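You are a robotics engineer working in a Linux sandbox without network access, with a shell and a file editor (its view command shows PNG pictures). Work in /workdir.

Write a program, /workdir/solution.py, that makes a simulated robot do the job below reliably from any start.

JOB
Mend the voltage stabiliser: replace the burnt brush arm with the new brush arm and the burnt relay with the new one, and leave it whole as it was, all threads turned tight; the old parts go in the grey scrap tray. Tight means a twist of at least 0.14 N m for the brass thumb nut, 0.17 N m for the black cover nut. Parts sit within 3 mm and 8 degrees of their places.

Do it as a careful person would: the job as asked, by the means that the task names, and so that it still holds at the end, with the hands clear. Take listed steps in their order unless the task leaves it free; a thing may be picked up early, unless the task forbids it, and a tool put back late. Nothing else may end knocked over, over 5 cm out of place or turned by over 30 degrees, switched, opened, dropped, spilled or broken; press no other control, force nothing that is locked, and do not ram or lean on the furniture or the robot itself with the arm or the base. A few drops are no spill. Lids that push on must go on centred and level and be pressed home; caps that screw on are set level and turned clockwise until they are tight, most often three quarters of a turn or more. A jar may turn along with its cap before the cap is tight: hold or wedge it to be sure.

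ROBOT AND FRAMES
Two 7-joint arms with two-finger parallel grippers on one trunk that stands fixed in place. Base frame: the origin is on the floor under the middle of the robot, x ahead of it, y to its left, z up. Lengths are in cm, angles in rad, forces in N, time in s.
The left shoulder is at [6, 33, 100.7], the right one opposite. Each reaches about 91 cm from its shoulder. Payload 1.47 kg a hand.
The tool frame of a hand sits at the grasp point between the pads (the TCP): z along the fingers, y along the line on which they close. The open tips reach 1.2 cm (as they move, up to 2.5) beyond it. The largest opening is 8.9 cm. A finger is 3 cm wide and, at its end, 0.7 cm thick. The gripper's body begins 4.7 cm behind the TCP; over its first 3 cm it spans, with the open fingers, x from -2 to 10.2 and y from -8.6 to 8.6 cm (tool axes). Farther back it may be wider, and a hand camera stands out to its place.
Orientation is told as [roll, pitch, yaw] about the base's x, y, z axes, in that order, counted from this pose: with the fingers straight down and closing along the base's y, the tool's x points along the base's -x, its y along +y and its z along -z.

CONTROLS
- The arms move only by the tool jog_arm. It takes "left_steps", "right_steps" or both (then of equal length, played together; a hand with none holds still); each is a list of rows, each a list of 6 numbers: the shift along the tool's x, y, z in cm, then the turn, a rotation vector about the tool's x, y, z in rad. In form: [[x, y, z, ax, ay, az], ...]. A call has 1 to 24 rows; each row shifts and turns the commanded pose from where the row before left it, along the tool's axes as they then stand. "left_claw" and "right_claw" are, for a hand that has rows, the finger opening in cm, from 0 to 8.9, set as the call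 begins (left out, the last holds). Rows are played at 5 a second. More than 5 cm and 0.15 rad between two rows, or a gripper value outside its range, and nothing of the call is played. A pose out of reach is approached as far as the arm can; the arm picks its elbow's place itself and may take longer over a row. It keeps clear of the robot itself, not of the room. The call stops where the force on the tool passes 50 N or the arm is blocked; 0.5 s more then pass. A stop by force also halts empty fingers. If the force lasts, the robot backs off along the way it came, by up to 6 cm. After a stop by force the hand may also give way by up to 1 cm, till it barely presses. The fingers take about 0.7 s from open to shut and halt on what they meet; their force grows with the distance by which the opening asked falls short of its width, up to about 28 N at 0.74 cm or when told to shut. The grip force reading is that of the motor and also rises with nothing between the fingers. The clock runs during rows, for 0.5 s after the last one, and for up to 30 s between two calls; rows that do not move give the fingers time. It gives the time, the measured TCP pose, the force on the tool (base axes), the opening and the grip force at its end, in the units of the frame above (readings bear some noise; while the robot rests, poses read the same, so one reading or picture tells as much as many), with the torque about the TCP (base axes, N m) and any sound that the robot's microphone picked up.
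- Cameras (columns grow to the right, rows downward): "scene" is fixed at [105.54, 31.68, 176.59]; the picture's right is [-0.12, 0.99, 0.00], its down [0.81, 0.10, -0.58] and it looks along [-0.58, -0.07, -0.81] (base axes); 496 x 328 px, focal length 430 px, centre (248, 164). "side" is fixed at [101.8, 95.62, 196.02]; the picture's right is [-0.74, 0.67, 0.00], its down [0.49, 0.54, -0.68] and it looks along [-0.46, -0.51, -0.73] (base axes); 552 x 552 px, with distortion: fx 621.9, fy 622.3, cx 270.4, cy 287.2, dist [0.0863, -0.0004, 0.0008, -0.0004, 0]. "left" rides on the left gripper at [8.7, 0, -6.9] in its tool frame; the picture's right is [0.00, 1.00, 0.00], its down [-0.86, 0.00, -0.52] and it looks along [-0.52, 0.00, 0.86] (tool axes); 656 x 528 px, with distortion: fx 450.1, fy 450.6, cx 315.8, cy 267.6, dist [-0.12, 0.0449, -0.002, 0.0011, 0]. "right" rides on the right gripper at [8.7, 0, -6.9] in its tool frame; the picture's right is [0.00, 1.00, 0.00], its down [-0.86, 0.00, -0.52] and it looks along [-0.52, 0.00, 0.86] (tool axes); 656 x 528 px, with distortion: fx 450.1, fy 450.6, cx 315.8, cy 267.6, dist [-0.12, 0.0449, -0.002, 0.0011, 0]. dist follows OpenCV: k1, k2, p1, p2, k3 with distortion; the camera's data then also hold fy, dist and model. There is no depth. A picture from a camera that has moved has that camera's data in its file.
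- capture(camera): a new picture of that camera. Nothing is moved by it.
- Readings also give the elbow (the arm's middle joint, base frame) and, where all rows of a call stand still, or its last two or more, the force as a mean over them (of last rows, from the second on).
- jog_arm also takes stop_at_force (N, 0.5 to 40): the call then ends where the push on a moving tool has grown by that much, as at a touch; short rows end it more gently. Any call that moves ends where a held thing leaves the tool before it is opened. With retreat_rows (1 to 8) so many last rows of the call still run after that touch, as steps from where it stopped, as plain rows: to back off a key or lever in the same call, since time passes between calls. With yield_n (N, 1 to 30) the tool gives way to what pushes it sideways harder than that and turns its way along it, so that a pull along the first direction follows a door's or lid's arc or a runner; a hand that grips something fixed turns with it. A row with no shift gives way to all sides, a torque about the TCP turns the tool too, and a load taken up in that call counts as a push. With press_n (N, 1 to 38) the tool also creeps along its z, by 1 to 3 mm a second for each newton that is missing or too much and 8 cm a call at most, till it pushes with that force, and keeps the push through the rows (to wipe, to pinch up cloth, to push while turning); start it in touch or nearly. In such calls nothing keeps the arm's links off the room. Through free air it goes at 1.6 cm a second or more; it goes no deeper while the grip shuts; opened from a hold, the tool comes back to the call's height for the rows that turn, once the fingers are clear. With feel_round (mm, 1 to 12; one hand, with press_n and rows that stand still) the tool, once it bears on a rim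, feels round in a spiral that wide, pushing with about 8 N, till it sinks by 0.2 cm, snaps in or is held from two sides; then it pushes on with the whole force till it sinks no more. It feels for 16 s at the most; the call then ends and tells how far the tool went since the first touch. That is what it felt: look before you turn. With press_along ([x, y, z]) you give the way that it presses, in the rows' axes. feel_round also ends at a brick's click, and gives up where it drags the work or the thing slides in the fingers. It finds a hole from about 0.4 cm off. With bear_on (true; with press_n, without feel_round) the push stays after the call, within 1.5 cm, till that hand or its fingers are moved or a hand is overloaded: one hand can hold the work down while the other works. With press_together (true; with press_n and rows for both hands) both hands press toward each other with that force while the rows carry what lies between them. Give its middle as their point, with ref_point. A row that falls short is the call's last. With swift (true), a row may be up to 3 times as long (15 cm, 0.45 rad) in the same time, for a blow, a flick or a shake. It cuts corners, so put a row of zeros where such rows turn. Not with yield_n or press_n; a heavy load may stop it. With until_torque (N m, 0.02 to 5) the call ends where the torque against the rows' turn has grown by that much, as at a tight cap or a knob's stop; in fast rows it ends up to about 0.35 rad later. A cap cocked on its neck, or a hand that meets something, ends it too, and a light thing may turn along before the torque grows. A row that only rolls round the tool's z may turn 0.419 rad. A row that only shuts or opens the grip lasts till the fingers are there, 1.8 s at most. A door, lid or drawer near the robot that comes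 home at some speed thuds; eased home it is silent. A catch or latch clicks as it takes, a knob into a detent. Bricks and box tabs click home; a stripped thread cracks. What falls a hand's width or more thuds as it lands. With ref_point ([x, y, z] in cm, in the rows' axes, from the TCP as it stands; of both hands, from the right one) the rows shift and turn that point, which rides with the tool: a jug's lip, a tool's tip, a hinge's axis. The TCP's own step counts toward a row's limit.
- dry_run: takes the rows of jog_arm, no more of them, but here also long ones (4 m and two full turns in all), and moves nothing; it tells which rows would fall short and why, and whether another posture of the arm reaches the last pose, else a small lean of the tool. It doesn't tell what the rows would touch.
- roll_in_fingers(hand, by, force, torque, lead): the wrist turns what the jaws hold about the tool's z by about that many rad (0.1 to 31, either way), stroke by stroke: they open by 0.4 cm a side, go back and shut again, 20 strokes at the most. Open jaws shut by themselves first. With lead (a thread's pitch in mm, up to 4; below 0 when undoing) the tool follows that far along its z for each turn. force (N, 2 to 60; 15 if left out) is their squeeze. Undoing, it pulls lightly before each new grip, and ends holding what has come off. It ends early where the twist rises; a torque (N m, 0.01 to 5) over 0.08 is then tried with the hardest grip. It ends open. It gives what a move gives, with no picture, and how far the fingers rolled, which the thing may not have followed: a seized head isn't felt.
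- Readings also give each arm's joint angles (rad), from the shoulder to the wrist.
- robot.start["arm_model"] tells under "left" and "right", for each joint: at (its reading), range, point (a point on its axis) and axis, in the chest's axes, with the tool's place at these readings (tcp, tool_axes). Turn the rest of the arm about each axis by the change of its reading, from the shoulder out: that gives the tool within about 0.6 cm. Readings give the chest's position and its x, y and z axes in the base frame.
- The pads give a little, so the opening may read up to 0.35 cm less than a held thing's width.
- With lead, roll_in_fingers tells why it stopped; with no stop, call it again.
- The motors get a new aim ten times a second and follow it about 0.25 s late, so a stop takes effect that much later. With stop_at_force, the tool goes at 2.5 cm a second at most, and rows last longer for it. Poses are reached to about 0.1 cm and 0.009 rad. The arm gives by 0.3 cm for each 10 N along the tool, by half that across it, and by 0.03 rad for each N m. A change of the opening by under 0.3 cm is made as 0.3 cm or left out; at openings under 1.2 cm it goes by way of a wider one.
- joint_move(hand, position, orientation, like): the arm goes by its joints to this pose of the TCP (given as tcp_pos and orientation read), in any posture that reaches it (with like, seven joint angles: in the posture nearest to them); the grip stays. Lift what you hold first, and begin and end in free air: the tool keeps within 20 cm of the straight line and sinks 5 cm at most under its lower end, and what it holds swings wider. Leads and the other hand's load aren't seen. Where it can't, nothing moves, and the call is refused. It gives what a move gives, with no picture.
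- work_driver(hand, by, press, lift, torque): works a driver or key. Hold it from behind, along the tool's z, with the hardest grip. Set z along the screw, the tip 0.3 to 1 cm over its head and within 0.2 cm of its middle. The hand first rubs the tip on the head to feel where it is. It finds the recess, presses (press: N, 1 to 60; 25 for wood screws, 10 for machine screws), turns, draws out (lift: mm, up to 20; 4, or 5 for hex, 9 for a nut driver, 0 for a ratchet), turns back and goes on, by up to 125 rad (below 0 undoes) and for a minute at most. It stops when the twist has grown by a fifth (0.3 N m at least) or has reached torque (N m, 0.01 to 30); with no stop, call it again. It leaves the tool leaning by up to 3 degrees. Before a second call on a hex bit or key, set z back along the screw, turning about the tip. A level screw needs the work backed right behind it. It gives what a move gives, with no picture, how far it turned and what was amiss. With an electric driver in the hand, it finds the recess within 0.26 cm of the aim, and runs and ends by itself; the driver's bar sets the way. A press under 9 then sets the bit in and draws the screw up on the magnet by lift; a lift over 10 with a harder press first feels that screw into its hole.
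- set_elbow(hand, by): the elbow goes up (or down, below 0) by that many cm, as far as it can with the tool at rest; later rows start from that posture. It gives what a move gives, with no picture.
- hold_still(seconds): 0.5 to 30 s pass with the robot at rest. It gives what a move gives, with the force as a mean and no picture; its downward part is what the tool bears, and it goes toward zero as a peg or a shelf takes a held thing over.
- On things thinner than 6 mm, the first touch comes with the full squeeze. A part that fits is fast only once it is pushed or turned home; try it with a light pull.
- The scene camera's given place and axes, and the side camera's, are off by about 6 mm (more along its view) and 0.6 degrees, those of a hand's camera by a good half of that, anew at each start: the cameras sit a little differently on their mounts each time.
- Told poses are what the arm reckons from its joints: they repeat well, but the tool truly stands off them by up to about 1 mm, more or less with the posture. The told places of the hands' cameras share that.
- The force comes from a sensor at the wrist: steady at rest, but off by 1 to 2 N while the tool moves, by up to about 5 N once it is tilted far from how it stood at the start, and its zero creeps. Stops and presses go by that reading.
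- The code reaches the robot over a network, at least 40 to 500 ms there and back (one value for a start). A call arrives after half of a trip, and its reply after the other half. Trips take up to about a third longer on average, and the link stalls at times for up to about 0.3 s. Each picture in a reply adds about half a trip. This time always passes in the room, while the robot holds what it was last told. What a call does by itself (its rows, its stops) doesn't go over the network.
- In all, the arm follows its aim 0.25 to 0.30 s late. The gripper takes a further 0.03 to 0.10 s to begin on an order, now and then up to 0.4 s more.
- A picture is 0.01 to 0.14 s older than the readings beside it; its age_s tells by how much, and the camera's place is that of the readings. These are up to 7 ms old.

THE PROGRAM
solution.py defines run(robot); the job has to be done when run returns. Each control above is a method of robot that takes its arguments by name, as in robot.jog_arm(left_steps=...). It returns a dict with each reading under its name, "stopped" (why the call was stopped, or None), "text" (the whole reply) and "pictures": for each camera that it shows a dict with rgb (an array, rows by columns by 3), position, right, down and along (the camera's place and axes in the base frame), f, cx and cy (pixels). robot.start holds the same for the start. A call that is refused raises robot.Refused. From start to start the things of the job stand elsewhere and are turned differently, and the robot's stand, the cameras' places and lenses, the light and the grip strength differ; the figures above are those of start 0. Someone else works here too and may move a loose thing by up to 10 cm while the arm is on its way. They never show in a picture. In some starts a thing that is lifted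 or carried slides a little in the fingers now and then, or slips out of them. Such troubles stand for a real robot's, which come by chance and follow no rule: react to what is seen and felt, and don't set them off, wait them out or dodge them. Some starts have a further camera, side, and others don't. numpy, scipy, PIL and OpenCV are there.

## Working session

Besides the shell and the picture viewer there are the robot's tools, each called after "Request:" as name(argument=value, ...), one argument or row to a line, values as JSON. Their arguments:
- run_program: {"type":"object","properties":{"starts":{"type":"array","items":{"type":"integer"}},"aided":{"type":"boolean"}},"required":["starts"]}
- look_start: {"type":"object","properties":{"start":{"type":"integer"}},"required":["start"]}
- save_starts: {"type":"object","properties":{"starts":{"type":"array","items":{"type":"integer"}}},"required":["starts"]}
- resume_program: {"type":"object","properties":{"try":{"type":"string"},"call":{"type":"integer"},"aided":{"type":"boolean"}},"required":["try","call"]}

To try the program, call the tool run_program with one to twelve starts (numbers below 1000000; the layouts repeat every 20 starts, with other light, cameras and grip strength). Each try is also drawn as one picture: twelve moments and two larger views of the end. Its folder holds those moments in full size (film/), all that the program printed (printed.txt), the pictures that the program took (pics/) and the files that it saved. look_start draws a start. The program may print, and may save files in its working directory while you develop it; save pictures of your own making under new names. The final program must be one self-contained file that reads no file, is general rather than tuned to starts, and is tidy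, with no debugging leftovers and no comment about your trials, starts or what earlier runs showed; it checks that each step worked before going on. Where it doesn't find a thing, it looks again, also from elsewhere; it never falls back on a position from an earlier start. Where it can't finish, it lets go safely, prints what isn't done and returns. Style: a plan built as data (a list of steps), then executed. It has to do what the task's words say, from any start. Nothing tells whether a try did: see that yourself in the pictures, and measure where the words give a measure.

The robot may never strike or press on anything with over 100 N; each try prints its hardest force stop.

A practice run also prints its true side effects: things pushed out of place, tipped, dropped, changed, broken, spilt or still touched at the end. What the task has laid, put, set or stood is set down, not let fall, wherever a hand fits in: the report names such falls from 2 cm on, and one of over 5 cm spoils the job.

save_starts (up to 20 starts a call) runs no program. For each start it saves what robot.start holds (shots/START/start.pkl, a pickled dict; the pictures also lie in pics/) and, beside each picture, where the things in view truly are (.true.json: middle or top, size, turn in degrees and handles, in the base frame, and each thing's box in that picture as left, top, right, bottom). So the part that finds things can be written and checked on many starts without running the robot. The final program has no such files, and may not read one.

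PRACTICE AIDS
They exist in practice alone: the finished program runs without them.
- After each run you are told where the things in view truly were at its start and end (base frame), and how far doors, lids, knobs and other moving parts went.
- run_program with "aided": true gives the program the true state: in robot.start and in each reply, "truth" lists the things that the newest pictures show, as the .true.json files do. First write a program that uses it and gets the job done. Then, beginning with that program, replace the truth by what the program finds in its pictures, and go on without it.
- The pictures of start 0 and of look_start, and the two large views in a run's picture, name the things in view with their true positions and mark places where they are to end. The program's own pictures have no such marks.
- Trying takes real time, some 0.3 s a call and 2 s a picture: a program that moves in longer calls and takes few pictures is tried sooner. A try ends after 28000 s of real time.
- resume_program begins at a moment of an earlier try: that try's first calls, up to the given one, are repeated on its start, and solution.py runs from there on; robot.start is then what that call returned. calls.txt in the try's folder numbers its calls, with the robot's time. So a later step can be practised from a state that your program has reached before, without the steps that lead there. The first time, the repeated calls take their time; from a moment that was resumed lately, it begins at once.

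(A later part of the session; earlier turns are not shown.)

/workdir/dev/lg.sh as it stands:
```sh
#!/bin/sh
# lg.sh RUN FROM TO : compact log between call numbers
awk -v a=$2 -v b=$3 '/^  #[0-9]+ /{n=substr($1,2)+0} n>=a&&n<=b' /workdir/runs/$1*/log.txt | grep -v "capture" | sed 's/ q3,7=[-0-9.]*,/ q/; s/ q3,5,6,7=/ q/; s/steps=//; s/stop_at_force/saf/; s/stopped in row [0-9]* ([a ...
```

```bash
cd /workdir && sh dev/lg.sh 051_start417 483 640 210
```

```text
 TRUE burnt relay 56.8 -20.5 77.4 -124.0 90
 match burnt relay n18 (56.45,-20.37,76.19 y60.0 t0.0) -> (57.69,-21.12,76.96 y-123.7 t85.3) mid[56.32, -20.21, 77.09] g0.84
 match burnt relay n5 (57.69,-21.12,76.96 y-123.7 t85.3) -> (57.66,-21.09,76.88 y-123.8 t84.4) mid[56.29, -20.18, 77.04] g0.92
 match burnt relay n5 (54.95,-19.29,77.23 y-123.7 t94.7) -> (54.88,-19.26,77.17 y-123.6 t96.8) mid[56.25, -20.17, 76.98] g0.89
 match burnt relay n5 (54.95,-19.29,77.23 y56.3 t94.7) -> (54.88,-19.26,77.17 y56.4 t96.9) mid[56.25, -20.17, 76.98] g0.88
 match burnt relay n5 (57.69,-21.12,76.96 y56.3 t85.3) -> (57.66,-21.09,76.88 y56.2 t84.4) mid[56.29, -20.18, 77.05] g0.92
STEP 13 ('plug_in', 'new relay') call 483 t835.8 level 75.94
 #484 t839.7 look_at>travel 13:[-14.69,-28.29,-4.27,0.06,-0.17,-0.5] claw=7.0 > p[57.31,12.07,95.11] F[0.1,-0.4,-0.6] Tz0.01 w6.99 q0.11,-0.04,1.13,0.17 
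 match chassis n5 (57.25,12.06,75.94 y-140.4 t0.0) -> (57.29,12.09,75.94 y-140.6 t0.0) mid[57.29, 12.09, 76.37] g0.78
 #486 t842.4 look_at>travel 9:[13.04,16.11,6.25,-0.05,0.17,0.19] claw=7.0 > p[64.84,-7.68,89.99] F[-0.1,-0.3,-0.1] Tz0.01 w6.99 q0.16,-0.13,1.07,0.23 
 match new relay n5 (66.33,-8.67,77.64 y-92.4 t0.0) -> (66.36,-8.69,77.64 y-92.7 t0.0) mid[66.36, -8.69, 79.29] g0.95
 #488 t844.1 descend>travel 4:[0.88,0.25,4.58,0.09,-0.02,-0.38] claw=3.9 > p[66.25,-8.52,85.76] F[0.2,-0.1,-0.6] Tz0.01 w3.88 q0.05,-0.13,1.16,0.63 
 #489 t845.3 descend>feel 3:[0.25,0.24,1.24,0,-0.01,0.0] saf=7 > p[66.6,-8.77,84.61] F[-0.1,-0.5,0.3] Tz0.02 w3.88 q0.05,-0.13,1.19,0.62 
 match new relay n5 (66.36,-8.69,77.64 y-92.7 t0.0) -> (66.38,-8.71,77.64 y-92.1 t0.0) mid[66.38, -8.71, 79.29] g0.67
 #491 t846.5 reach>move 2:[0.08,-0.02,0.01,0,0,-0.01] > p[66.8,-8.75,84.56] F[-0.1,-0.2,-0.5] Tz0.0 w3.88 q0.05,-0.13,1.17,0.62 
 #492 t848.7 reach>feel 8:[-0.56,0,3.1,0,0,-0.01] saf=6 > p[66.69,-8.72,81.35] F[-0.2,-0.1,-0.1] Tz0.01 w3.88 q0.04,-0.13,1.11,0.64 
 #493 t849.5 reach>settle 1:[0,0.03,-0.06] > p[66.59,-8.77,81.47] F[0.1,-0.2,-0.6] Tz0.01 w3.88 q0.05,-0.13,1.09,0.64 
 #494 t850.3 reach>settle 1:[0.06,-0.02,0.05] > p[66.71,-8.72,81.39] F[-0.1,-0.3,-0.1] Tz0.01 w3.88 q0.04,-0.13,1.11,0.64 
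 #495 t851.3 shut_on>claw 1:[0] claw=0.0 > p[66.7,-8.73,81.37] F[-0.16,-0.14,-0.05] Tz0.0 w2.81 q0.04,-0.13,1.11,0.64 
 match new relay n4 (66.33,-8.66,77.68 y-92.1 t0.2) -> (66.28,-8.66,77.39 y-92.1 t3.2) mid[66.19, -8.66, 79.03] g0.65
 #497 t852.9 lift_out>feel 4:[0.16,0,-1.19] saf=9 > p[66.69,-8.71,82.62] F[-0.2,-0.2,-0.4] Tz0.0 w2.81 q0.04,-0.13,1.14,0.64 
 #498 t853.9 travel>move 2:[-0.11,-0.14,-0.74] > p[66.44,-8.57,83.32] F[-0.1,0.0,-0.5] Tz0.0 w2.81 q0.04,-0.13,1.14,0.64 
 #499 t856.5 present>travel 10:[-17.49,-10.95,-10.04,-0.11,0,0.84] > p[53.33,9.43,91.01] F[0.2,-0.1,-0.9] Tz0.0 w2.81 q0.25,0.02,0.8,-0.45 
 TRUE new relay 53.2 9.6 88.4 -140.0 0
 match chassis n5 (57.29,12.09,75.94 y-140.6 t0.0) -> (57.26,12.06,75.94 y-140.5 t0.0) mid[57.26, 12.06, 76.37] g0.59
 match chassis n9 (58.07,12.09,75.94 y-140.6 t0.0) -> (57.45,11.83,75.94 y-140.6 t0.0) mid[57.45, 11.83, 76.37] g0.45
 match chassis n5 (57.45,11.83,75.94 y-140.6 t0.0) -> (57.26,12.06,75.94 y-140.5 t0.0) mid[57.26, 12.06, 76.37] g0.48
 #501 t858.2 descend>travel 3:[-0.51,0.06,3.55] > p[53.3,9.41,87.39] F[0.2,-0.5,-0.3] Tz0.01 w2.81 q0.24,0.0,0.7,-0.44 
 #502 t859.9 descend>feel 5:[-0.31,0.02,2.24] saf=7 > p[53.27,9.34,85.12] F[0.0,0.0,-0.3] Tz0.0 w2.81 q0.24,-0.0,0.65,-0.44 
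 TRUE new relay 53.1 9.5 82.5 -141.0 0
 match new relay n4 (52.99,9.63,81.11 y-140.7 t3.3) -> (52.97,9.65,80.97 y-140.7 t1.9) mid[52.94, 9.69, 82.62] g0.67
 match new relay n4 (52.99,9.63,81.11 y-140.7 t3.3) -> (52.97,9.65,80.97 y-140.7 t1.9) mid[52.94, 9.69, 82.62] g0.67
 GRASP new relay [-0.18 0. 0.27] [-0.01 0. 0.14] -1.4 
 match chassis n5 (57.26,12.06,75.94 y-140.5 t0.0) -> (57.25,12.07,75.94 y-140.4 t0.0) mid[57.25, 12.07, 76.37] g0.48
 #504 t861.3 present>move 3:[-0.13,-0.04,0.85] > p[53.38,9.43,84.31] F[0.1,-0.6,-0.4] Tz0.01 w2.81 q0.24,-0.01,0.63,-0.44 
 #505 t862.1 present>settle 1:[-0.02,0.1,0.04] > p[53.26,9.34,84.3] F[-0.2,-0.6,-0.3] Tz0.01 w2.81 q0.24,-0.01,0.63,-0.44 
 #506 t863.4 present>tare 3:[0] > p[53.27,9.35,84.29] F[-0.01,-0.52,-0.38] Tz0.01 w2.81 q0.24,-0.01,0.63,-0.44 
 #507 t865.5 plug_in>feel 14:[-0.19,-0.04,1.31] saf=3 > p[53.34,9.36,83.84] F[1.3,-0.1,-0.6] Tz0.0 w2.81 q0.23,-0.01,0.62,-0.43 STOP 
 #508 t881.3 plug_in>press 2:[0] press_n=8 press_along=[-0.14, 0.0, 0.99] feel_round=2 > p[53.21,9.49,83.68] F[-1.91,1.34,7.27] Tz0.02 w2.81 q0.25,0.0,0.58,-0.46 STOP the left tool went since the first touch: [
 #509 t882.7 plug_in>ease_off 4:[-0.02,0.01,-0.27] > p[53.14,9.6,83.94] F[0.63,-0.19,-0.2] Tz0.01 w2.81 q0.25,0.01,0.58,-0.46 
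 #510 t899.9 plug_in>press 2:[0] press_n=8 press_along=[-0.16, 0.0, 0.99] feel_round=4 > p[53.08,9.46,83.68] F[-0.25,-0.49,7.12] Tz0.0 w2.81 q0.24,-0.02,0.53,-0.43 the left tool went since the first touch: [-0.
 #511 t901.3 plug_in>ease_off 4:[0.04,0,-0.26] > p[53.06,9.47,83.72] F[12.92,4.44,0.16] Tz0.0 w2.81 q0.24,-0.02,0.53,-0.43 
 #512 t902.7 plug_in>ease_off 4:[0.11,-0.33,0.03] > p[53.09,9.48,83.73] F[8.92,3.88,2.14] Tz-0.01 w2.81 q0.24,-0.01,0.55,-0.43 
 #513 t904.1 plug_in>ease_off 4:[0.07,-0.24,-0.05] > p[53.13,9.49,83.73] F[5.17,2.5,3.45] Tz0.02 w2.81 q0.24,-0.01,0.56,-0.44 
 #514 t921.1 plug_in>press 2:[0] press_n=8 press_along=[-0.17, 0.01, 0.99] feel_round=4 > p[53.28,9.41,83.69] F[0.82,0.85,7.01] Tz-0.03 w2.81 q0.24,-0.02,0.6,-0.44 the left tool went since the first touch: [0.1
 #515 t922.6 plug_in>ease_off 4:[0.02,-0.04,-0.25] > p[53.26,9.41,83.7] F[8.75,4.74,1.4] Tz-0.02 w2.81 q0.24,-0.02,0.6,-0.42 
 #516 t924.0 plug_in>ease_off 4:[0.04,-0.25,-0.02] > p[53.31,9.4,83.7] F[4.76,4.88,2.97] Tz-0.02 w2.81 q0.24,-0.02,0.62,-0.43 
 #517 t925.4 plug_in>ease_off 4:[-0.02,-0.18,-0.1] > p[53.31,9.42,83.71] F[5.22,3.17,1.32] Tz-0.01 w2.81 q0.24,-0.02,0.61,-0.43 
TROUBLE the new relay does not find its slots @ _run_module_as_main>_run_code><module>>run>attempt>plug_in
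PRINT Trying again, because the new relay does not find its slots.
 #518 t926.6 recover 3:[0] > p[53.31,9.42,83.71] F[5.24,3.19,1.33] Tz-0.01 w2.81 q0.24,-0.02,0.61,-0.43 
 #519 t928.6 recover>feel 7:[0.42,0.01,-2.97] saf=15 > p[53.0,9.16,86.51] F[-0.3,0.1,-0.6] Tz0.01 w2.81 q0.26,0.01,0.7,-0.45 
 #520 t929.7 present>travel 2:[0.15,-0.35,-0.95,0.01,0,-0.0] > p[53.3,9.32,87.45] F[0.4,-0.4,-0.7] Tz0.0 w2.81 q0.26,0.01,0.72,-0.45 
 TRUE new relay 53.1 9.5 84.9 -141.0 0
 TRUE brass thumb nut 59.6 13.4 83.3 146.0 0
 match chassis n5 (57.26,12.06,75.94 y-140.5 t0.0) -> (57.25,12.03,75.94 y-140.5 t0.0) mid[57.25, 12.03, 76.37] g0.50
 match chassis n9 (58.04,12.06,75.94 y-140.5 t0.0) -> (57.53,11.58,75.94 y-143.0 t0.0) mid[57.53, 11.58, 76.37] g0.07
 match chassis n5 (57.53,11.58,75.94 y-143.0 t0.0) -> (57.25,12.03,75.94 y-140.5 t0.0) mid[57.25, 12.03, 76.37] g0.35
 #522 t931.9 look_at>travel 5:[1.21,-4.81,-7.48,0.01,-0.14,-0.05] > p[57.31,12.04,94.97] F[0.2,-0.3,-0.3] Tz0.0 w2.81 q0.21,-0.07,1.12,-0.39 
 TRUE new relay 56.9 12.5 92.4 -138.0 8
 match chassis n5 (57.26,12.06,75.94 y-140.5 t0.0) -> (57.27,12.08,75.94 y-140.5 t0.0) mid[57.27, 12.08, 76.37] g0.76
 #524 t933.7 descend>travel 5:[-0.97,4.75,6.64,-0.01,0.13,0.05] > p[53.32,9.46,88.32] F[0.1,-0.2,-0.2] Tz0.01 w2.81 q0.26,0.01,0.74,-0.45 
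 #525 t935.7 descend>feel 7:[-0.38,0.02,3.13,0.01,0,-0.0] saf=7 > p[53.33,9.36,85.16] F[0.3,0.1,-0.7] Tz0.0 w2.81 q0.25,-0.02,0.65,-0.43 
 TRUE new relay 53.2 9.6 82.6 -141.0 0
 match new relay n4 (53.09,9.66,81.17 y-140.7 t3.1) -> (53.07,9.68,81.03 y-140.7 t2.2) mid[53.03, 9.72, 82.67] g0.69
 match new relay n4 (53.09,9.66,81.17 y-140.7 t3.1) -> (53.07,9.68,81.03 y-140.7 t2.2) mid[53.03, 9.72, 82.67] g0.69
 GRASP new relay [-0.18 0. 0.27] [-0.02 -0. 0.14] -1.0 
 match chassis n5 (57.27,12.08,75.94 y-140.5 t0.0) -> (57.26,12.07,75.94 y-140.5 t0.0) mid[57.26, 12.07, 76.37] g0.52
 #527 t937.2 present>move 3:[-0.19,0.04,0.9] > p[53.32,9.38,84.17] F[0.2,-0.5,-0.5] Tz0.01 w2.81 q0.25,-0.02,0.62,-0.42 
 #528 t938.0 present>settle 1:[-0.04,0.04,-0.08] > p[53.22,9.34,84.26] F[0.1,-0.2,-0.2] Tz0.01 w2.81 q0.25,-0.02,0.64,-0.42 
 #529 t938.8 present>settle 1:[-0.01,-0.04,0.01] > p[53.25,9.48,84.27] F[0.2,-0.4,-0.7] Tz0.0 w2.81 q0.25,-0.02,0.62,-0.42 
 #530 t939.6 present>settle 1:[0.04,0.03,0.02] > p[53.34,9.37,84.22] F[0.0,-0.5,-0.3] Tz0.01 w2.81 q0.25,-0.01,0.63,-0.44 
 #531 t940.9 present>tare 3:[0] > p[53.33,9.39,84.23] F[0.04,-0.12,-0.47] Tz0.0 w2.81 q0.25,-0.01,0.63,-0.44 
 #532 t942.9 plug_in>feel 13:[-0.23,0.05,1.27,0.01,0,-0.0] saf=3 > p[53.31,9.39,83.83] F[1.3,-0.3,-0.9] Tz0.01 w2.81 q0.25,-0.02,0.61,-0.43 STOP 
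 #533 t960.1 plug_in>press 2:[0] press_n=8 press_along=[-0.14, 0.0, 0.99] feel_round=2 > p[53.35,9.33,83.69] F[-2.46,2.65,7.44] Tz0.14 w2.81 q0.25,-0.04,0.64,-0.42 the left tool went since the first touch: [0.0
 #534 t961.5 plug_in>ease_off 4:[-0.06,0.01,-0.29] > p[53.33,9.35,83.69] F[-2.07,3.26,3.15] Tz-0.01 w2.81 q0.25,-0.03,0.62,-0.42 
 #535 t963.0 plug_in>ease_off 4:[-0.08,-0.01,-0.12] > p[53.31,9.36,83.69] F[-0.31,2.37,0.69] Tz-0.01 w2.81 q0.25,-0.03,0.62,-0.42 
 #536 t964.4 plug_in>ease_off 4:[-0.05,-0.03,-0.01] > p[53.3,9.37,83.7] F[1.38,1.66,-0.37] Tz0.01 w2.81 q0.25,-0.03,0.61,-0.42 
 #537 t981.6 plug_in>press 2:[0] press_n=8 press_along=[-0.14, 0.0, 0.99] feel_round=4 > p[53.11,9.45,83.72] F[-0.11,0.94,7.05] Tz0.02 w2.81 q0.25,-0.03,0.56,-0.43 the left tool went since the first touch: [-0.
 #538 t983.0 plug_in>ease_off 4:[0.02,-0.02,-0.26] > p[53.1,9.44,83.72] F[6.97,-0.88,5.18] Tz0.06 w2.81 q0.25,-0.03,0.56,-0.43 
 #539 t984.4 plug_in>ease_off 4:[0.15,-0.13,-0.16] > p[53.12,9.43,83.72] F[5.6,-0.62,3.55] Tz0.04 w2.81 q0.25,-0.03,0.57,-0.43 
 #540 t985.8 plug_in>ease_off 4:[0.12,-0.1,-0.1] > p[53.15,9.43,83.72] F[4.17,-0.29,2.86] Tz0.03 w2.81 q0.25,-0.03,0.58,-0.43 
 #541 t999.0 plug_in>press 2:[0] press_n=8 press_along=[-0.16, 0.02, 0.99] feel_round=4 > p[52.68,8.78,83.83] F[0.73,0.76,7.25] Tz0.01 w2.81 q0.26,-0.03,0.67,-0.43 the left tool went since the first touch: [-0.
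 #542 t1000.5 plug_in>ease_off 4:[0.02,-0.02,-0.27] > p[52.69,8.92,83.83] F[-0.83,-1.75,5.08] Tz0.0 w2.81 q0.26,-0.03,0.67,-0.43 
 #543 t1001.9 plug_in>ease_off 4:[0.04,0.04,-0.18] > p[52.67,8.97,83.83] F[-0.17,-1.43,2.42] Tz0.0 w2.81 q0.26,-0.03,0.67,-0.43 
 #544 t1003.3 plug_in>ease_off 4:[0.03,0.03,-0.07] > p[52.59,9.02,83.83] F[0.73,-1.41,2.23] Tz-0.01 w2.81 q0.26,-0.03,0.67,-0.43 
TROUBLE the new relay does not find its slots @ _run_module_as_main>_run_code><module>>run>attempt>plug_in
PRINT Trying again, because the new relay does not find its slots.
 #545 t1004.5 recover 3:[0] > p[52.59,9.02,83.83] F[0.77,-1.49,2.31] Tz-0.01 w2.81 q0.26,-0.03,0.67,-0.43 
 #546 t1006.7 recover>feel 7:[0.31,0.03,-2.98] saf=15 > p[52.59,9.1,86.89] F[0.1,-0.2,-0.7] Tz0.0 w2.81 q0.27,-0.01,0.75,-0.44 
 #547 t1008.5 descend>travel 5:[-0.32,8.89,4.27,0.04,0.04,-0.26] > p[46.2,2.8,82.53] F[-0.2,-0.4,-0.6] Tz0.01 w2.81 q0.26,-0.1,0.53,0.07 
 #548 t1009.7 set_down>tare 3:[0] > p[46.23,2.81,82.55] F[-0.14,-0.34,-0.5] Tz0.0 w2.81 q0.26,-0.1,0.54,0.07 
 #549 t1011.5 set_down>feel 6:[-0.2,-0.01,1.6,0.01,0,0.0] saf=4 > p[46.3,2.78,80.88] F[-0.2,0.2,-0.6] Tz0.01 w2.81 q0.24,-0.14,0.49,0.1 
 #550 t1013.2 set_down>feel 24:[-0.44,0.01,2.81] saf=3.0 > p[46.35,2.75,80.64] F[0.3,-0.5,0.0] Tz0.01 w2.81 q0.24,-0.14,0.48,0.1 STOP 
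 #551 t1014.2 let_go>claw 1:[0] claw=3.9 > p[46.34,2.76,80.63] F[-0.08,-0.43,-0.14] Tz0.01 w3.88 q0.24,-0.14,0.48,0.1 
 #552 t1015.4 travel>move 3:[0.54,-0.01,-3.8] > p[46.32,2.68,84.53] F[0.3,-0.4,-0.5] Tz0.01 w3.88 q0.27,-0.1,0.59,0.08 
 #553 t1017.8 look_at>travel 9:[6.2,-13.25,-10.1,0.02,-0.14,-0.36] claw=7.0 > p[57.33,12.09,94.89] F[0.1,0.0,-0.2] Tz0.0 w6.99 q0.14,-0.04,1.13,0.13 
 TRUE new brush arm 58.4 12.4 81.8 -141.0 0
 TRUE new relay 46.2 2.9 78.0 -127.0 0
 match chassis n5 (57.26,12.07,75.94 y-140.5 t0.0) -> (57.26,12.07,75.94 y-140.6 t0.0) mid[57.26, 12.07, 76.37] g0.77
 #555 t1020.1 look_at>travel 7:[-6.91,12.62,-4.08,0,0,0.23] claw=7.0 > p[46.16,2.84,98.94] F[0.2,-0.3,0.1] Tz0.0 w6.99 q0.27,-0.04,1.19,0.16 
 #557 t1024.1 look_at>travel 16:[-0.05,-0.05,-0.02,0,0,2.0] claw=7.0 > p[46.3,2.91,98.94] F[0.3,-0.4,0.0] Tz0.0 w6.99 q0.36,-0.04,1.19,-1.84 
 #559 t1029.6 look_at>travel 24:[-0.04,0.06,0,0,0,-3.31] claw=7.0 > p[46.27,2.88,98.91] F[-0.2,-0.2,-0.3] Tz0.0 w6.99 q0.22,-0.02,1.18,1.46 
 #560 t1031.5 look_at>travel 6:[-0.01,-0.02,0,0,0,-0.69] claw=7.0 > p[46.27,2.89,98.91] F[0.2,-0.4,-0.1] Tz0.0 w6.99 q0.2,-0.02,1.18,2.15 
 match chassis n5 (57.26,12.07,75.94 y-140.6 t0.0) -> (57.24,12.08,75.94 y-140.5 t0.0) mid[57.24, 12.08, 76.37] g0.77
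 match new relay n18 (46.10,2.95,76.49 y50.0 t0.0) -> (46.10,3.00,76.71 y53.4 t0.6) mid[46.09, 2.99, 78.36] g0.87
 match new relay n5 (46.10,3.00,76.71 y53.4 t0.6) -> (46.10,3.00,76.71 y53.4 t0.6) mid[46.09, 2.99, 78.36] g0.87
 match new relay n5 (46.08,2.97,80.01 y53.4 t179.4) -> (46.08,2.97,80.00 y53.5 t179.9) mid[46.08, 2.97, 78.35] g0.87
 match new relay n5 (46.08,2.97,80.01 y-126.6 t179.4) -> (46.08,2.97,80.00 y-126.5 t179.9) mid[46.08, 2.97, 78.35] g0.87
 match new relay n5 (46.10,3.00,76.71 y-126.6 t0.6) -> (46.10,3.00,76.71 y-126.6 t0.6) mid[46.09, 2.99, 78.36] g0.87
 cpu 2.0
 #562 t1035.2 look_at>travel 5:[0.07,-0.09,8.55] claw=7.0 > p[46.18,3.0,90.38] F[0.2,-0.3,-0.3] Tz0.0 w6.99 q0.19,-0.04,0.95,2.16 
 #564 t1039.1 look_at>travel 16:[0.01,0.03,0.03,0,0,2.0] claw=7.0 > p[46.22,3.03,90.35] F[0.1,-0.1,-0.1] Tz0.0 w6.99 q0.35,-0.08,0.96,0.18 
 #566 t1043.1 look_at>travel 16:[0.08,0.02,0,0,0,2.0] claw=7.0 > p[46.16,2.84,90.41] F[0.0,-0.2,-0.4] Tz0.0 w6.99 q0.53,-0.13,0.96,-1.77 
 match new relay n5 (46.10,3.00,76.71 y53.4 t0.6) -> (46.09,2.98,76.69 y53.4 t0.3) mid[46.08, 2.97, 78.34] g0.86
 match new relay n5 (46.08,2.98,80.01 y53.4 t179.4) -> (46.07,2.97,79.99 y53.4 t179.7) mid[46.08, 2.97, 78.34] g0.86
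 match new relay n5 (46.08,2.98,80.01 y-126.6 t179.4) -> (46.07,2.97,79.99 y-126.6 t179.7) mid[46.08, 2.97, 78.34] g0.86
 match new relay n5 (46.10,3.00,76.71 y-126.6 t0.6) -> (46.09,2.98,76.69 y-126.6 t0.3) mid[46.08, 2.97, 78.34] g0.86
 #568 t1047.5 descend>travel 15:[-0.06,0.03,5.93,0,0,-1.87] claw=3.4 > p[46.14,2.93,84.48] F[0.2,-0.4,-0.4] Tz0.0 w3.38 q0.3,-0.1,0.8,0.07 
 #569 t1048.8 descend>feel 3:[0,0.01,1.02,0.01,0,-0.0] saf=7 > p[46.15,2.92,83.48] F[0.4,-0.3,-0.1] Tz0.0 w3.38 q0.29,-0.12,0.78,0.1 
 match new relay n5 (46.08,2.97,76.69 y-126.6 t0.0) -> (46.05,2.97,76.69 y-126.8 t0.0) mid[46.05, 2.97, 78.34] g0.72
 #571 t1050.0 reach>move 2:[0.04,0.01,0,0,0,0.01] > p[46.15,2.91,83.51] F[0.1,-0.1,-0.2] Tz0.0 w3.38 q0.3,-0.12,0.78,0.09 
 #572 t1052.4 reach>feel 9:[0.03,0.01,3.23] saf=6 > p[46.18,2.89,80.25] F[0.2,-0.5,-0.1] Tz0.0 w3.38 q0.28,-0.16,0.69,0.11 
 #573 t1053.4 shut_on>claw 1:[0] claw=0.0 > p[46.18,2.9,80.23] F[-0.07,-0.27,-0.18] Tz0.0 w2.81 q0.28,-0.16,0.69,0.11 
 TRUE new relay 46.2 2.9 78.1 -127.0 0
 match new relay n4 (46.06,2.97,76.67 y-126.9 t0.1) -> (46.02,3.01,76.55 y-126.9 t2.5) mid[45.96, 3.05, 78.2] g0.67
 #575 t1055.0 lift_out>feel 4:[0,0,-1.2] saf=9 > p[46.15,2.91,81.45] F[0.6,-0.2,-0.1] Tz0.01 w2.81 q0.29,-0.14,0.72,0.1 
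 #576 t1056.8 present>travel 6:[0.69,-9.63,-5.84,0,0,0.24] > p[53.17,9.63,87.3] F[0.1,-0.4,-0.5] Tz0.0 w2.81 q0.28,-0.1,0.9,-0.34 
 TRUE new relay 53.2 9.6 85.1 -140.0 0
 match chassis n5 (57.24,12.08,75.94 y-140.5 t0.0) -> (57.23,12.06,75.94 y-140.5 t0.0) mid[57.23, 12.06, 76.37] g0.55
 match chassis n9 (57.24,12.08,75.94 y-140.5 t0.0) -> (57.23,12.06,75.94 y-140.5 t0.0) mid[57.23, 12.06, 76.37] g0.38
 match chassis n5 (57.23,12.06,75.94 y-140.5 t0.0) -> (57.23,12.06,75.94 y-140.5 t0.0) mid[57.23, 12.06, 76.37] g0.38
 #578 t1058.4 descend>travel 2:[0.03,0.07,0.01] > p[53.03,9.53,87.27] F[0.2,-0.5,-0.3] Tz0.0 w2.81 q0.28,-0.1,0.9,-0.35 
 #579 t1060.0 descend>feel 5:[0.04,-0.1,2.28] saf=7 > p[53.2,9.59,84.93] F[0.3,-0.4,-0.6] Tz0.0 w2.81 q0.27,-0.12,0.84,-0.34 
 TRUE new relay 53.2 9.6 82.8 -141.0 0
 match new relay n4 (53.06,9.66,81.26 y-140.8 t2.5) -> (53.08,9.63,81.31 y-140.8 t2.3) mid[53.04, 9.68, 82.96] g0.68
 match new relay n4 (53.06,9.66,81.26 y-140.8 t2.5) -> (53.08,9.63,81.31 y-140.8 t2.3) mid[53.04, 9.68, 82.96] g0.68
 GRASP new relay [-0.13 0. 0.13] [ 0.04 -0. -0.05] -0.2 
 match chassis n5 (57.23,12.06,75.94 y-140.5 t0.0) -> (57.23,12.04,75.94 y-140.4 t0.0) mid[57.23, 12.04, 76.37] g0.54
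 #581 t1061.4 present>move 3:[-0.04,0.06,0.85,0,0,-0.01] > p[53.1,9.51,84.11] F[0.2,-0.3,-0.3] Tz0.0 w2.81 q0.27,-0.13,0.82,-0.33 
 #582 t1062.2 present>settle 1:[-0.03,-0.07,0.03] > p[53.17,9.58,84.11] F[0.0,-0.6,-0.6] Tz0.0 w2.81 q0.27,-0.13,0.82,-0.33 
 #583 t1063.5 present>tare 3:[0] > p[53.16,9.57,84.11] F[-0.18,-0.44,-0.43] Tz0.0 w2.81 q0.27,-0.13,0.82,-0.33 
 #584 t1066.2 plug_in>feel 14:[-0.03,0.02,1.33] saf=3 > p[53.14,9.6,83.41] F[0.3,-0.7,-0.5] Tz0.0 w2.81 q0.27,-0.13,0.81,-0.33 STOP 
 #585 t1081.7 plug_in>press 2:[0] press_n=8 press_along=[-0.0, -0.0, 1.0] feel_round=2 > p[53.13,9.69,83.31] F[-2.07,0.29,7.28] Tz0.02 w2.81 q0.28,-0.12,0.79,-0.38 STOP the left tool went since the first touch:
 #586 t1083.1 plug_in>ease_off 4:[-0.04,0.03,-0.27] > p[53.11,9.7,83.57] F[0.04,-0.25,-0.55] Tz0.0 w2.81 q0.28,-0.11,0.79,-0.38 
 #587 t1091.6 plug_in>press 2:[0] press_n=8 press_along=[-0.02, -0.01, 1.0] feel_round=4 > p[53.02,9.66,83.31] F[-1.43,0.38,7.11] Tz-0.02 w2.81 q0.27,-0.13,0.75,-0.35 STOP the left tool went since the first tou
 #588 t1093.0 plug_in>ease_off 4:[-0.03,0.01,-0.26] > p[53.01,9.68,83.55] F[0.13,-0.2,-0.6] Tz0.0 w2.81 q0.27,-0.13,0.75,-0.35 
 #589 t1101.6 plug_in>press 2:[0] press_n=8 press_along=[-0.03, 0.01, 1.0] feel_round=4 > p[52.87,9.7,83.31] F[-1.4,0.17,6.9] Tz0.0 w2.81 q0.27,-0.14,0.7,-0.31 STOP the left tool went since the first touch: [-0
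 #590 t1103.0 plug_in>ease_off 4:[-0.02,0.01,-0.25] > p[52.86,9.73,83.53] F[0.18,-0.39,-0.4] Tz0.0 w2.81 q0.27,-0.14,0.71,-0.31 
TROUBLE the new relay does not find its slots @ _run_module_as_main>_run_code><module>>run>attempt>plug_in
PRINT Trying again, because the new relay does not find its slots.
 #591 t1104.2 recover 3:[0] > p[52.87,9.73,83.53] F[-0.02,-0.43,-0.34] Tz0.0 w2.81 q0.27,-0.14,0.71,-0.31 
 #592 t1106.2 recover>feel 7:[0.16,-0.09,-2.99] saf=15 > p[52.8,9.7,86.54] F[-0.1,-0.5,-0.8] Tz0.0 w2.81 q0.28,-0.11,0.79,-0.33 
 #593 t1107.2 present>travel 2:[0.34,-0.2,-0.72,-0.03,-0.05,0.0] > p[53.16,9.51,87.32] F[-0.1,-0.5,-0.7] Tz-0.01 w2.81 q0.28,-0.11,0.9,-0.34 
 TRUE new relay 53.1 9.6 85.1 -140.0 0
 match chassis n5 (57.23,12.04,75.94 y-140.4 t0.0) -> (57.24,12.06,75.94 y-140.5 t0.0) mid[57.24, 12.06, 76.37] g0.52
 match chassis n9 (57.23,12.04,75.94 y-140.4 t0.0) -> (57.24,12.06,75.94 y-140.5 t0.0) mid[57.24, 12.06, 76.37] g0.38
 match chassis n5 (57.24,12.06,75.94 y-140.5 t0.0) -> (57.24,12.06,75.94 y-140.5 t0.0) mid[57.24, 12.06, 76.37] g0.38
 #595 t1108.8 descend>travel 2:[-0.05,0,0.06] > p[53.09,9.63,87.2] F[0.0,-0.2,-0.4] Tz-0.01 w2.81 q0.28,-0.1,0.9,-0.36 
 #596 t1110.4 descend>feel 5:[0.09,0.01,2.24] saf=7 > p[53.17,9.59,84.99] F[-0.2,-0.4,-0.6] Tz0.0 w2.81 q0.27,-0.13,0.84,-0.33 
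 TRUE new relay 53.2 9.6 82.8 -140.0 0
 match new relay n4 (53.03,9.70,81.31 y-140.3 t2.5) -> (53.05,9.67,81.39 y-140.3 t0.8) mid[53.03, 9.68, 83.04] g0.71
 match new relay n4 (53.03,9.70,81.31 y-140.3 t2.5) -> (53.05,9.67,81.39 y-140.3 t0.8) mid[53.03, 9.68, 83.04] g0.71
 GRASP new relay [-0.13 0. 0.13] [ 0.09 -0. -0.09] -1.7 
 match chassis n5 (57.24,12.06,75.94 y-140.5 t0.0) -> (57.22,12.04,75.94 y-140.5 t0.0) mid[57.22, 12.04, 76.37] g0.45
 #598 t1111.9 present>move 3:[0,0.03,0.89] > p[53.1,9.49,84.14] F[0.1,-0.2,-0.7] Tz-0.01 w2.81 q0.27,-0.12,0.83,-0.34 
 #599 t1112.7 present>settle 1:[-0.04,-0.09,0.04] > p[53.23,9.58,84.13] F[0.1,-0.1,-0.4] Tz-0.01 w2.81 q0.27,-0.12,0.83,-0.33 
 #600 t1113.5 present>settle 1:[-0.03,0.05,0.02] > p[53.12,9.55,84.1] F[0.1,-0.5,-0.7] Tz-0.01 w2.81 q0.27,-0.13,0.82,-0.33 
 #601 t1114.8 present>tare 3:[0] > p[53.09,9.54,84.08] F[0.08,-0.21,-0.64] Tz-0.01 w2.81 q0.27,-0.13,0.82,-0.33 
 #602 t1117.3 plug_in>feel 13:[0.01,-0.06,1.28] saf=3 > p[53.19,9.56,83.43] F[0.5,-0.6,-0.3] Tz-0.01 w2.81 q0.27,-0.13,0.81,-0.33 STOP 
 #603 t1133.1 plug_in>press 2:[0] press_n=8 press_along=[-0.0, -0.0, 1.0] feel_round=2 > p[53.09,9.69,83.28] F[-2.6,-0.27,7.14] Tz0.03 w2.81 q0.28,-0.11,0.77,-0.36 STOP the left tool went since the first touch:
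 #604 t1134.5 plug_in>ease_off 4:[-0.03,0.05,-0.27] > p[53.06,9.72,83.49] F[0.43,-0.09,-0.81] Tz-0.01 w2.81 q0.28,-0.11,0.78,-0.37 
 #605 t1142.7 plug_in>press 2:[0] press_n=8 press_along=[-0.02, -0.01, 1.0] feel_round=4 > p[52.97,9.71,83.31] F[-1.45,-0.06,6.73] Tz-0.01 w2.81 q0.27,-0.12,0.73,-0.35 STOP the left tool went since the first to
 #606 t1144.1 plug_in>ease_off 4:[-0.02,0.02,-0.26] > p[52.99,9.71,83.58] F[0.08,-0.26,-0.59] Tz-0.01 w2.81 q0.27,-0.12,0.73,-0.35 
 #607 t1161.3 plug_in>press 2:[0] press_n=8 press_along=[-0.04, 0.01, 1.0] feel_round=4 > p[52.95,9.66,83.21] F[-0.77,0.27,7.21] Tz-0.04 w2.81 q0.27,-0.13,0.71,-0.33 the left tool went since the first touch: [-
 #608 t1162.7 plug_in>ease_off 4:[-0.01,0,-0.27] > p[52.96,9.67,83.22] F[2.99,-1.7,1.5] Tz-0.01 w2.81 q0.27,-0.12,0.72,-0.33 
 #609 t1164.1 plug_in>ease_off 4:[0.08,-0.03,-0.04] > p[52.96,9.67,83.22] F[3.09,-1.63,1.56] Tz0.0 w2.81 q0.27,-0.12,0.72,-0.33 
 #610 t1165.5 plug_in>ease_off 4:[0.08,-0.04,-0.04] > p[52.98,9.66,83.22] F[0.21,-0.89,3.08] Tz0.01 w2.81 q0.27,-0.12,0.72,-0.33 
 #611 t1166.9 plug_in>bear 4:[0.01,0.01,0.2] > p[52.99,9.66,83.22] F[-1.6,0.12,6.81] Tz0.0 w2.81 q0.27,-0.12,0.73,-0.33 
 #612 t1168.3 plug_in>bear 4:[-0.05,0.04,0.2] > p[52.99,9.66,83.22] F[-2.15,1.65,10.21] Tz-0.02 w2.81 q0.27,-0.12,0.72,-0.33 
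 #613 t1169.8 plug_in>bear 4:[-0.08,0.02,0.2] > p[52.97,9.66,83.22] F[-2.68,1.35,12.96] Tz0.0 w2.81 q0.27,-0.13,0.72,-0.33 
 #614 t1171.2 plug_in>bear 4:[-0.08,0.03,0.2] > p[52.98,9.66,83.21] F[-4.18,2.16,16.5] Tz-0.02 w2.81 q0.27,-0.13,0.72,-0.33 
 #615 t1172.6 plug_in>bear 4:[-0.12,0.05,0.19] > p[52.98,9.71,83.17] F[-2.11,1.74,17.23] Tz-0.09 w2.81 q0.27,-0.12,0.71,-0.33 
 #616 t1174.0 plug_in>bear 4:[-0.06,0.04,0.2] > p[52.98,9.71,83.13] F[-2.21,1.02,19.63] Tz-0.01 w2.81 q0.27,-0.12,0.71,-0.33 
 #617 t1175.4 plug_in>bear 4:[-0.04,0.05,0.2] > p[52.98,9.69,83.12] F[-2.71,2.49,22.76] Tz-0.03 w2.81 q0.27,-0.13,0.71,-0.33 
 #618 t1176.8 plug_in>bear 4:[-0.09,0.03,0.2] > p[52.97,9.68,83.07] F[-2.94,2.2,25.12] Tz-0.02 w2.81 q0.27,-0.13,0.71,-0.33 
 #619 t1178.2 plug_in>bear 4:[-0.09,0.03,0.19] > p[53.01,9.68,83.04] F[-2.15,1.51,26.01] Tz0.0 w2.81 q0.27,-0.12,0.72,-0.33 
 #620 t1179.7 plug_in>bear 4:[-0.08,0.04,0.2] > p[52.99,9.69,82.74] F[1.16,0.38,24.24] Tz0.0 w2.81 q0.27,-0.13,0.71,-0.33 heard: snap
 #621 t1181.1 plug_in>bear 4:[0.01,-0.01,0.2] > p[53.0,9.69,82.74] F[-0.26,1.1,27.72] Tz-0.01 w2.81 q0.27,-0.13,0.71,-0.33 
 #622 t1182.5 plug_in>bear 4:[-0.03,0.01,0.2] > p[53.01,9.69,82.72] F[-1.66,1.96,31.18] Tz-0.01 w2.81 q0.27,-0.13,0.71,-0.33 
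 #623 t1183.9 plug_in>bear 4:[-0.08,0.03,0.2] > p[53.03,9.66,82.62] F[-1.12,1.22,32.38] Tz-0.01 w2.81 q0.27,-0.13,0.71,-0.33 
 #624 t1185.3 plug_in>bear 4:[-0.08,0.03,0.2] > p[53.04,9.65,82.58] F[0.08,1.08,34.03] Tz-0.02 w2.81 q0.27,-0.13,0.7,-0.33 
 #625 t1186.3 plug_in>relax 2:[0.86,-0.42,-2.13,0.01,0.02,-0.0] > p[53.04,9.65,82.57] F[0.5,-0.8,3.7] Tz0.02 w2.81 q0.27,-0.13,0.7,-0.33 
 #626 t1187.7 let_go>ease_off 4:[0.02,0,-0.13] > p[53.04,9.66,82.57] F[1.98,-1.76,1.82] Tz0.01 w2.81 q0.27,-0.13,0.7,-0.33 
 #627 t1189.1 let_go>ease_off 4:[0.06,-0.01,-0.05] > p[53.04,9.65,82.57] F[1.19,-0.84,0.45] Tz0.0 w2.81 q0.27,-0.13,0.7,-0.33 
 #628 t1190.2 let_go>claw 1:[0] claw=3.4 > p[53.03,9.69,82.51] F[0.34,-0.17,-0.22] Tz0.0 w3.38 q0.27,-0.13,0.7,-0.33 
 #629 t1191.8 travel>move 5:[0.24,-0.07,-4.67] > p[53.06,9.66,87.27] F[-0.2,-0.1,-0.1] Tz-0.01 w3.38 q0.28,-0.09,0.82,-0.35 
 #630 t1195.0 descend>travel 13:[0.19,0.06,-2.3,0.02,-0.04,-1.56] claw=0.0 > p[53.12,9.55,89.55] F[0.0,-0.1,-0.1] Tz0.0 w0.0 q0.11,-0.04,0.96,1.18 
 #631 t1196.8 descend>feel 6:[0.02,0.01,2.68,-0.01,0,0.0] saf=7 > p[53.12,9.56,86.87] F[0.1,0.2,-0.4] Tz-0.01 w0.0 q0.11,-0.03,0.89,1.17 
 #632 t1199.7 touch>feel 18:[0.04,0,3.6,0,0.01,-0.0] saf=3 > p[53.16,9.54,85.04] F[0.4,0.0,0.2] Tz-0.01 w0.0 q0.1,-0.04,0.84,1.18 STOP 
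 #633 t1200.7 touch>move 2:[0,0,-0.5] > p[53.14,9.55,85.55] F[-0.1,0.0,-0.1] Tz-0.01 w0.0 q0.1,-0.04,0.85,1.18 
 #634 t1203.9 touch>feel 16:[0.01,0.02,0.91] saf=3 > p[53.14,9.54,85.03] F[0.1,-0.2,0.1] Tz-0.01 w0.0 q0.1,-0.04,0.84,1.18 STOP 
 PROUD new relay -0.04
STEP 14 ('put_on', 'cover') call 634 t1203.9 level 75.94
 #635 t1205.5 travel>move 5:[-0.02,0.01,-5.03] > p[53.18,9.54,90.07] F[0.2,-0.2,-0.4] Tz-0.01 w0.0 q0.11,-0.04,0.97,1.18 
 #636 t1206.9 look_at>travel 4:[4.78,0.91,-4.89,0,0,-0.1] claw=7.0 > p[57.32,12.02,95.0] F[0.0,-0.1,0.1] Tz-0.01 w6.99 q0.07,-0.02,1.14,1.19 
 TRUE new relay 53.1 9.6 80.6 -140.0 0
 match chassis n5 (57.24,12.06,75.94 y-140.5 t0.0) -> (57.26,12.07,75.94 y-140.6 t0.0) mid[57.26, 12.07, 76.37] g0.80
 #638 t1210.0 look_at>travel 11:[22.54,-14.15,0.81,0,0,-0.52] claw=7.0 > p[56.92,38.96,94.18] F[0.2,-0.4,0.0] Tz-0.01 w6.99 q-0.17,0.04,1.07,1.16 
 match cover n5 (56.97,38.97,75.14 y96.7 t0.0) -> (57.01,38.95,75.14 y96.7 t0.0) mid[57.01, 38.95, 86.04] g0.98
 #640 t1211.6 descend>travel 4:[0,0.18,2.53,0,0,-0.38] claw=3.4 > p[57.15,38.96,91.66] F[0.1,-0.6,-0.2] Tz0.0 w3.38 q-0.2,0.04,1.0,1.55 
```

```bash
cd /workdir && grep -h "plug_in>press" runs/051_start417/log.txt | sed 's/.*feel_round=/fr=/' | cut -c1-420; echo; grep -h "plug_in>press" runs/0[34]*/log.txt runs/05*/log.txt | sed 's/.*feel_round=[0-9]* //; s/[-0-9.]\+/N/g' | sed 's/.*qN,N,N,N=N,N,N,N//' | cut -c1-330 | sort | uniq -c | sort -rn | head
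```

```text
fr=2 -> l p[53.21,9.49,83.68] F[-1.91,1.34,7.27] Tz0.02 w2.81 q3,5,6,7=0.25,0.0,0.58,-0.46 STOP the left tool went since the first touch: [-0.14, 0.17, -0.11] | stopped in row 2 (left hand): it sank and bears again, or is held from two sides; the commanded pose is now the measured one
fr=4 -> l p[53.08,9.46,83.68] F[-0.25,-0.49,7.12] Tz0.0 w2.81 q3,5,6,7=0.24,-0.02,0.53,-0.43  the left tool went since the first touch: [-0.11, -0.03, -0.05]
fr=4 -> l p[53.28,9.41,83.69] F[0.82,0.85,7.01] Tz-0.03 w2.81 q3,5,6,7=0.24,-0.02,0.6,-0.44  the left tool went since the first touch: [0.14, -0.11, -0.07]
fr=2 -> l p[53.35,9.33,83.69] F[-2.46,2.65,7.44] Tz0.14 w2.81 q3,5,6,7=0.25,-0.04,0.64,-0.42  the left tool went since the first touch: [0.03, -0.03, -0.1]
fr=4 -> l p[53.11,9.45,83.72] F[-0.11,0.94,7.05] Tz0.02 w2.81 q3,5,6,7=0.25,-0.03,0.56,-0.43  the left tool went since the first touch: [-0.19, 0.11, 0.02]
fr=4 -> l p[52.68,8.78,83.83] F[0.73,0.76,7.25] Tz0.01 w2.81 q3,5,6,7=0.26,-0.03,0.67,-0.43  the left tool went since the first touch: [-0.49, -0.65, 0.12]
fr=2 -> l p[53.13,9.69,83.31] F[-2.07,0.29,7.28] Tz0.02 w2.81 q3,5,6,7=0.28,-0.12,0.79,-0.38 STOP the left tool went since the first touch: [-0.06, 0.14, -0.06] | stopped in row 2 (left hand): it sank and bears again, or is held from two sides; the commanded pose is now the measured one
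fr=4 -> l p[53.02,9.66,83.31] F[-1.43,0.38,7.11] Tz-0.02 w2.81 q3,5,6,7=0.27,-0.13,0.75,-0.35 STOP the left tool went since the first touch: [-0.13, 0.02, -0.06] | stopped in row 2 (left hand): it sank and bears again, or is held from two sides; the commanded pose is now the measured one
fr=4 -> l p[52.87,9.7,83.31] F[-1.4,0.17,6.9] Tz0.0 w2.81 q3,5,6,7=0.27,-0.14,0.7,-0.31 STOP the left tool went since the first touch: [-0.18, 0.08, -0.04] | stopped in row 2 (left hand): it sank and bears again, or is held from two sides; the commanded pose is now the measured one
fr=2 -> l p[53.09,9.69,83.28] F[-2.6,-0.27,7.14] Tz0.03 w2.81 q3,5,6,7=0.28,-0.11,0.77,-0.36 STOP the left tool went since the first touch: [-0.1, 0.14, -0.08] | stopped in row 2 (left hand): it sank and bears again, or is held from two sides; the commanded pose is now the measured one
fr=4 -> l p[52.97,9.71,83.31] F[-1.45,-0.06,6.73] Tz-0.01 w2.81 q3,5,6,7=0.27,-0.12,0.73,-0.35 STOP the left tool went since the first touch: [-0.15, 0.05, -0.04] | stopped in row 2 (left hand): it sank and bears again, or is held from two sides; the commanded pose is now the measured one
fr=4 -> l p[52.95,9.66,83.21] F[-0.77,0.27,7.21] Tz-0.04 w2.81 q3,5,6,7=0.27,-0.13,0.71,-0.33  the left tool went since the first touch: [-0.06, 0.02, -0.13]

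     50 N> l p[N,N,N] F[N,N,N] TzN wN qN,N=N,N  the left tool went since the first touch: [N, N, N]
     18 N> l p[N,N,N] F[N,N,N] TzN wN qN,N=N,N STOP the left tool went since the first touch: [N, N, N] | stopped in row N (left hand): it sank and bears again, or is held from two sides; the commanded pose is now the measured one
     16   the left tool went since the first touch: [N, N, N]
      9  STOP the left tool went since the first touch: [N, N, N] | stopped in row N (left hand): it sank and bears again, or is held from two sides; the commanded pose is now the measured one
      4 N> l p[N,N,N] F[N,N,N] TzN wN qN,N=N,N  the left tool went since the first touch: [N, N, N] | stops so far: N
      1   the left tool went since the first touch: [N, N, N] | stops so far: N
```

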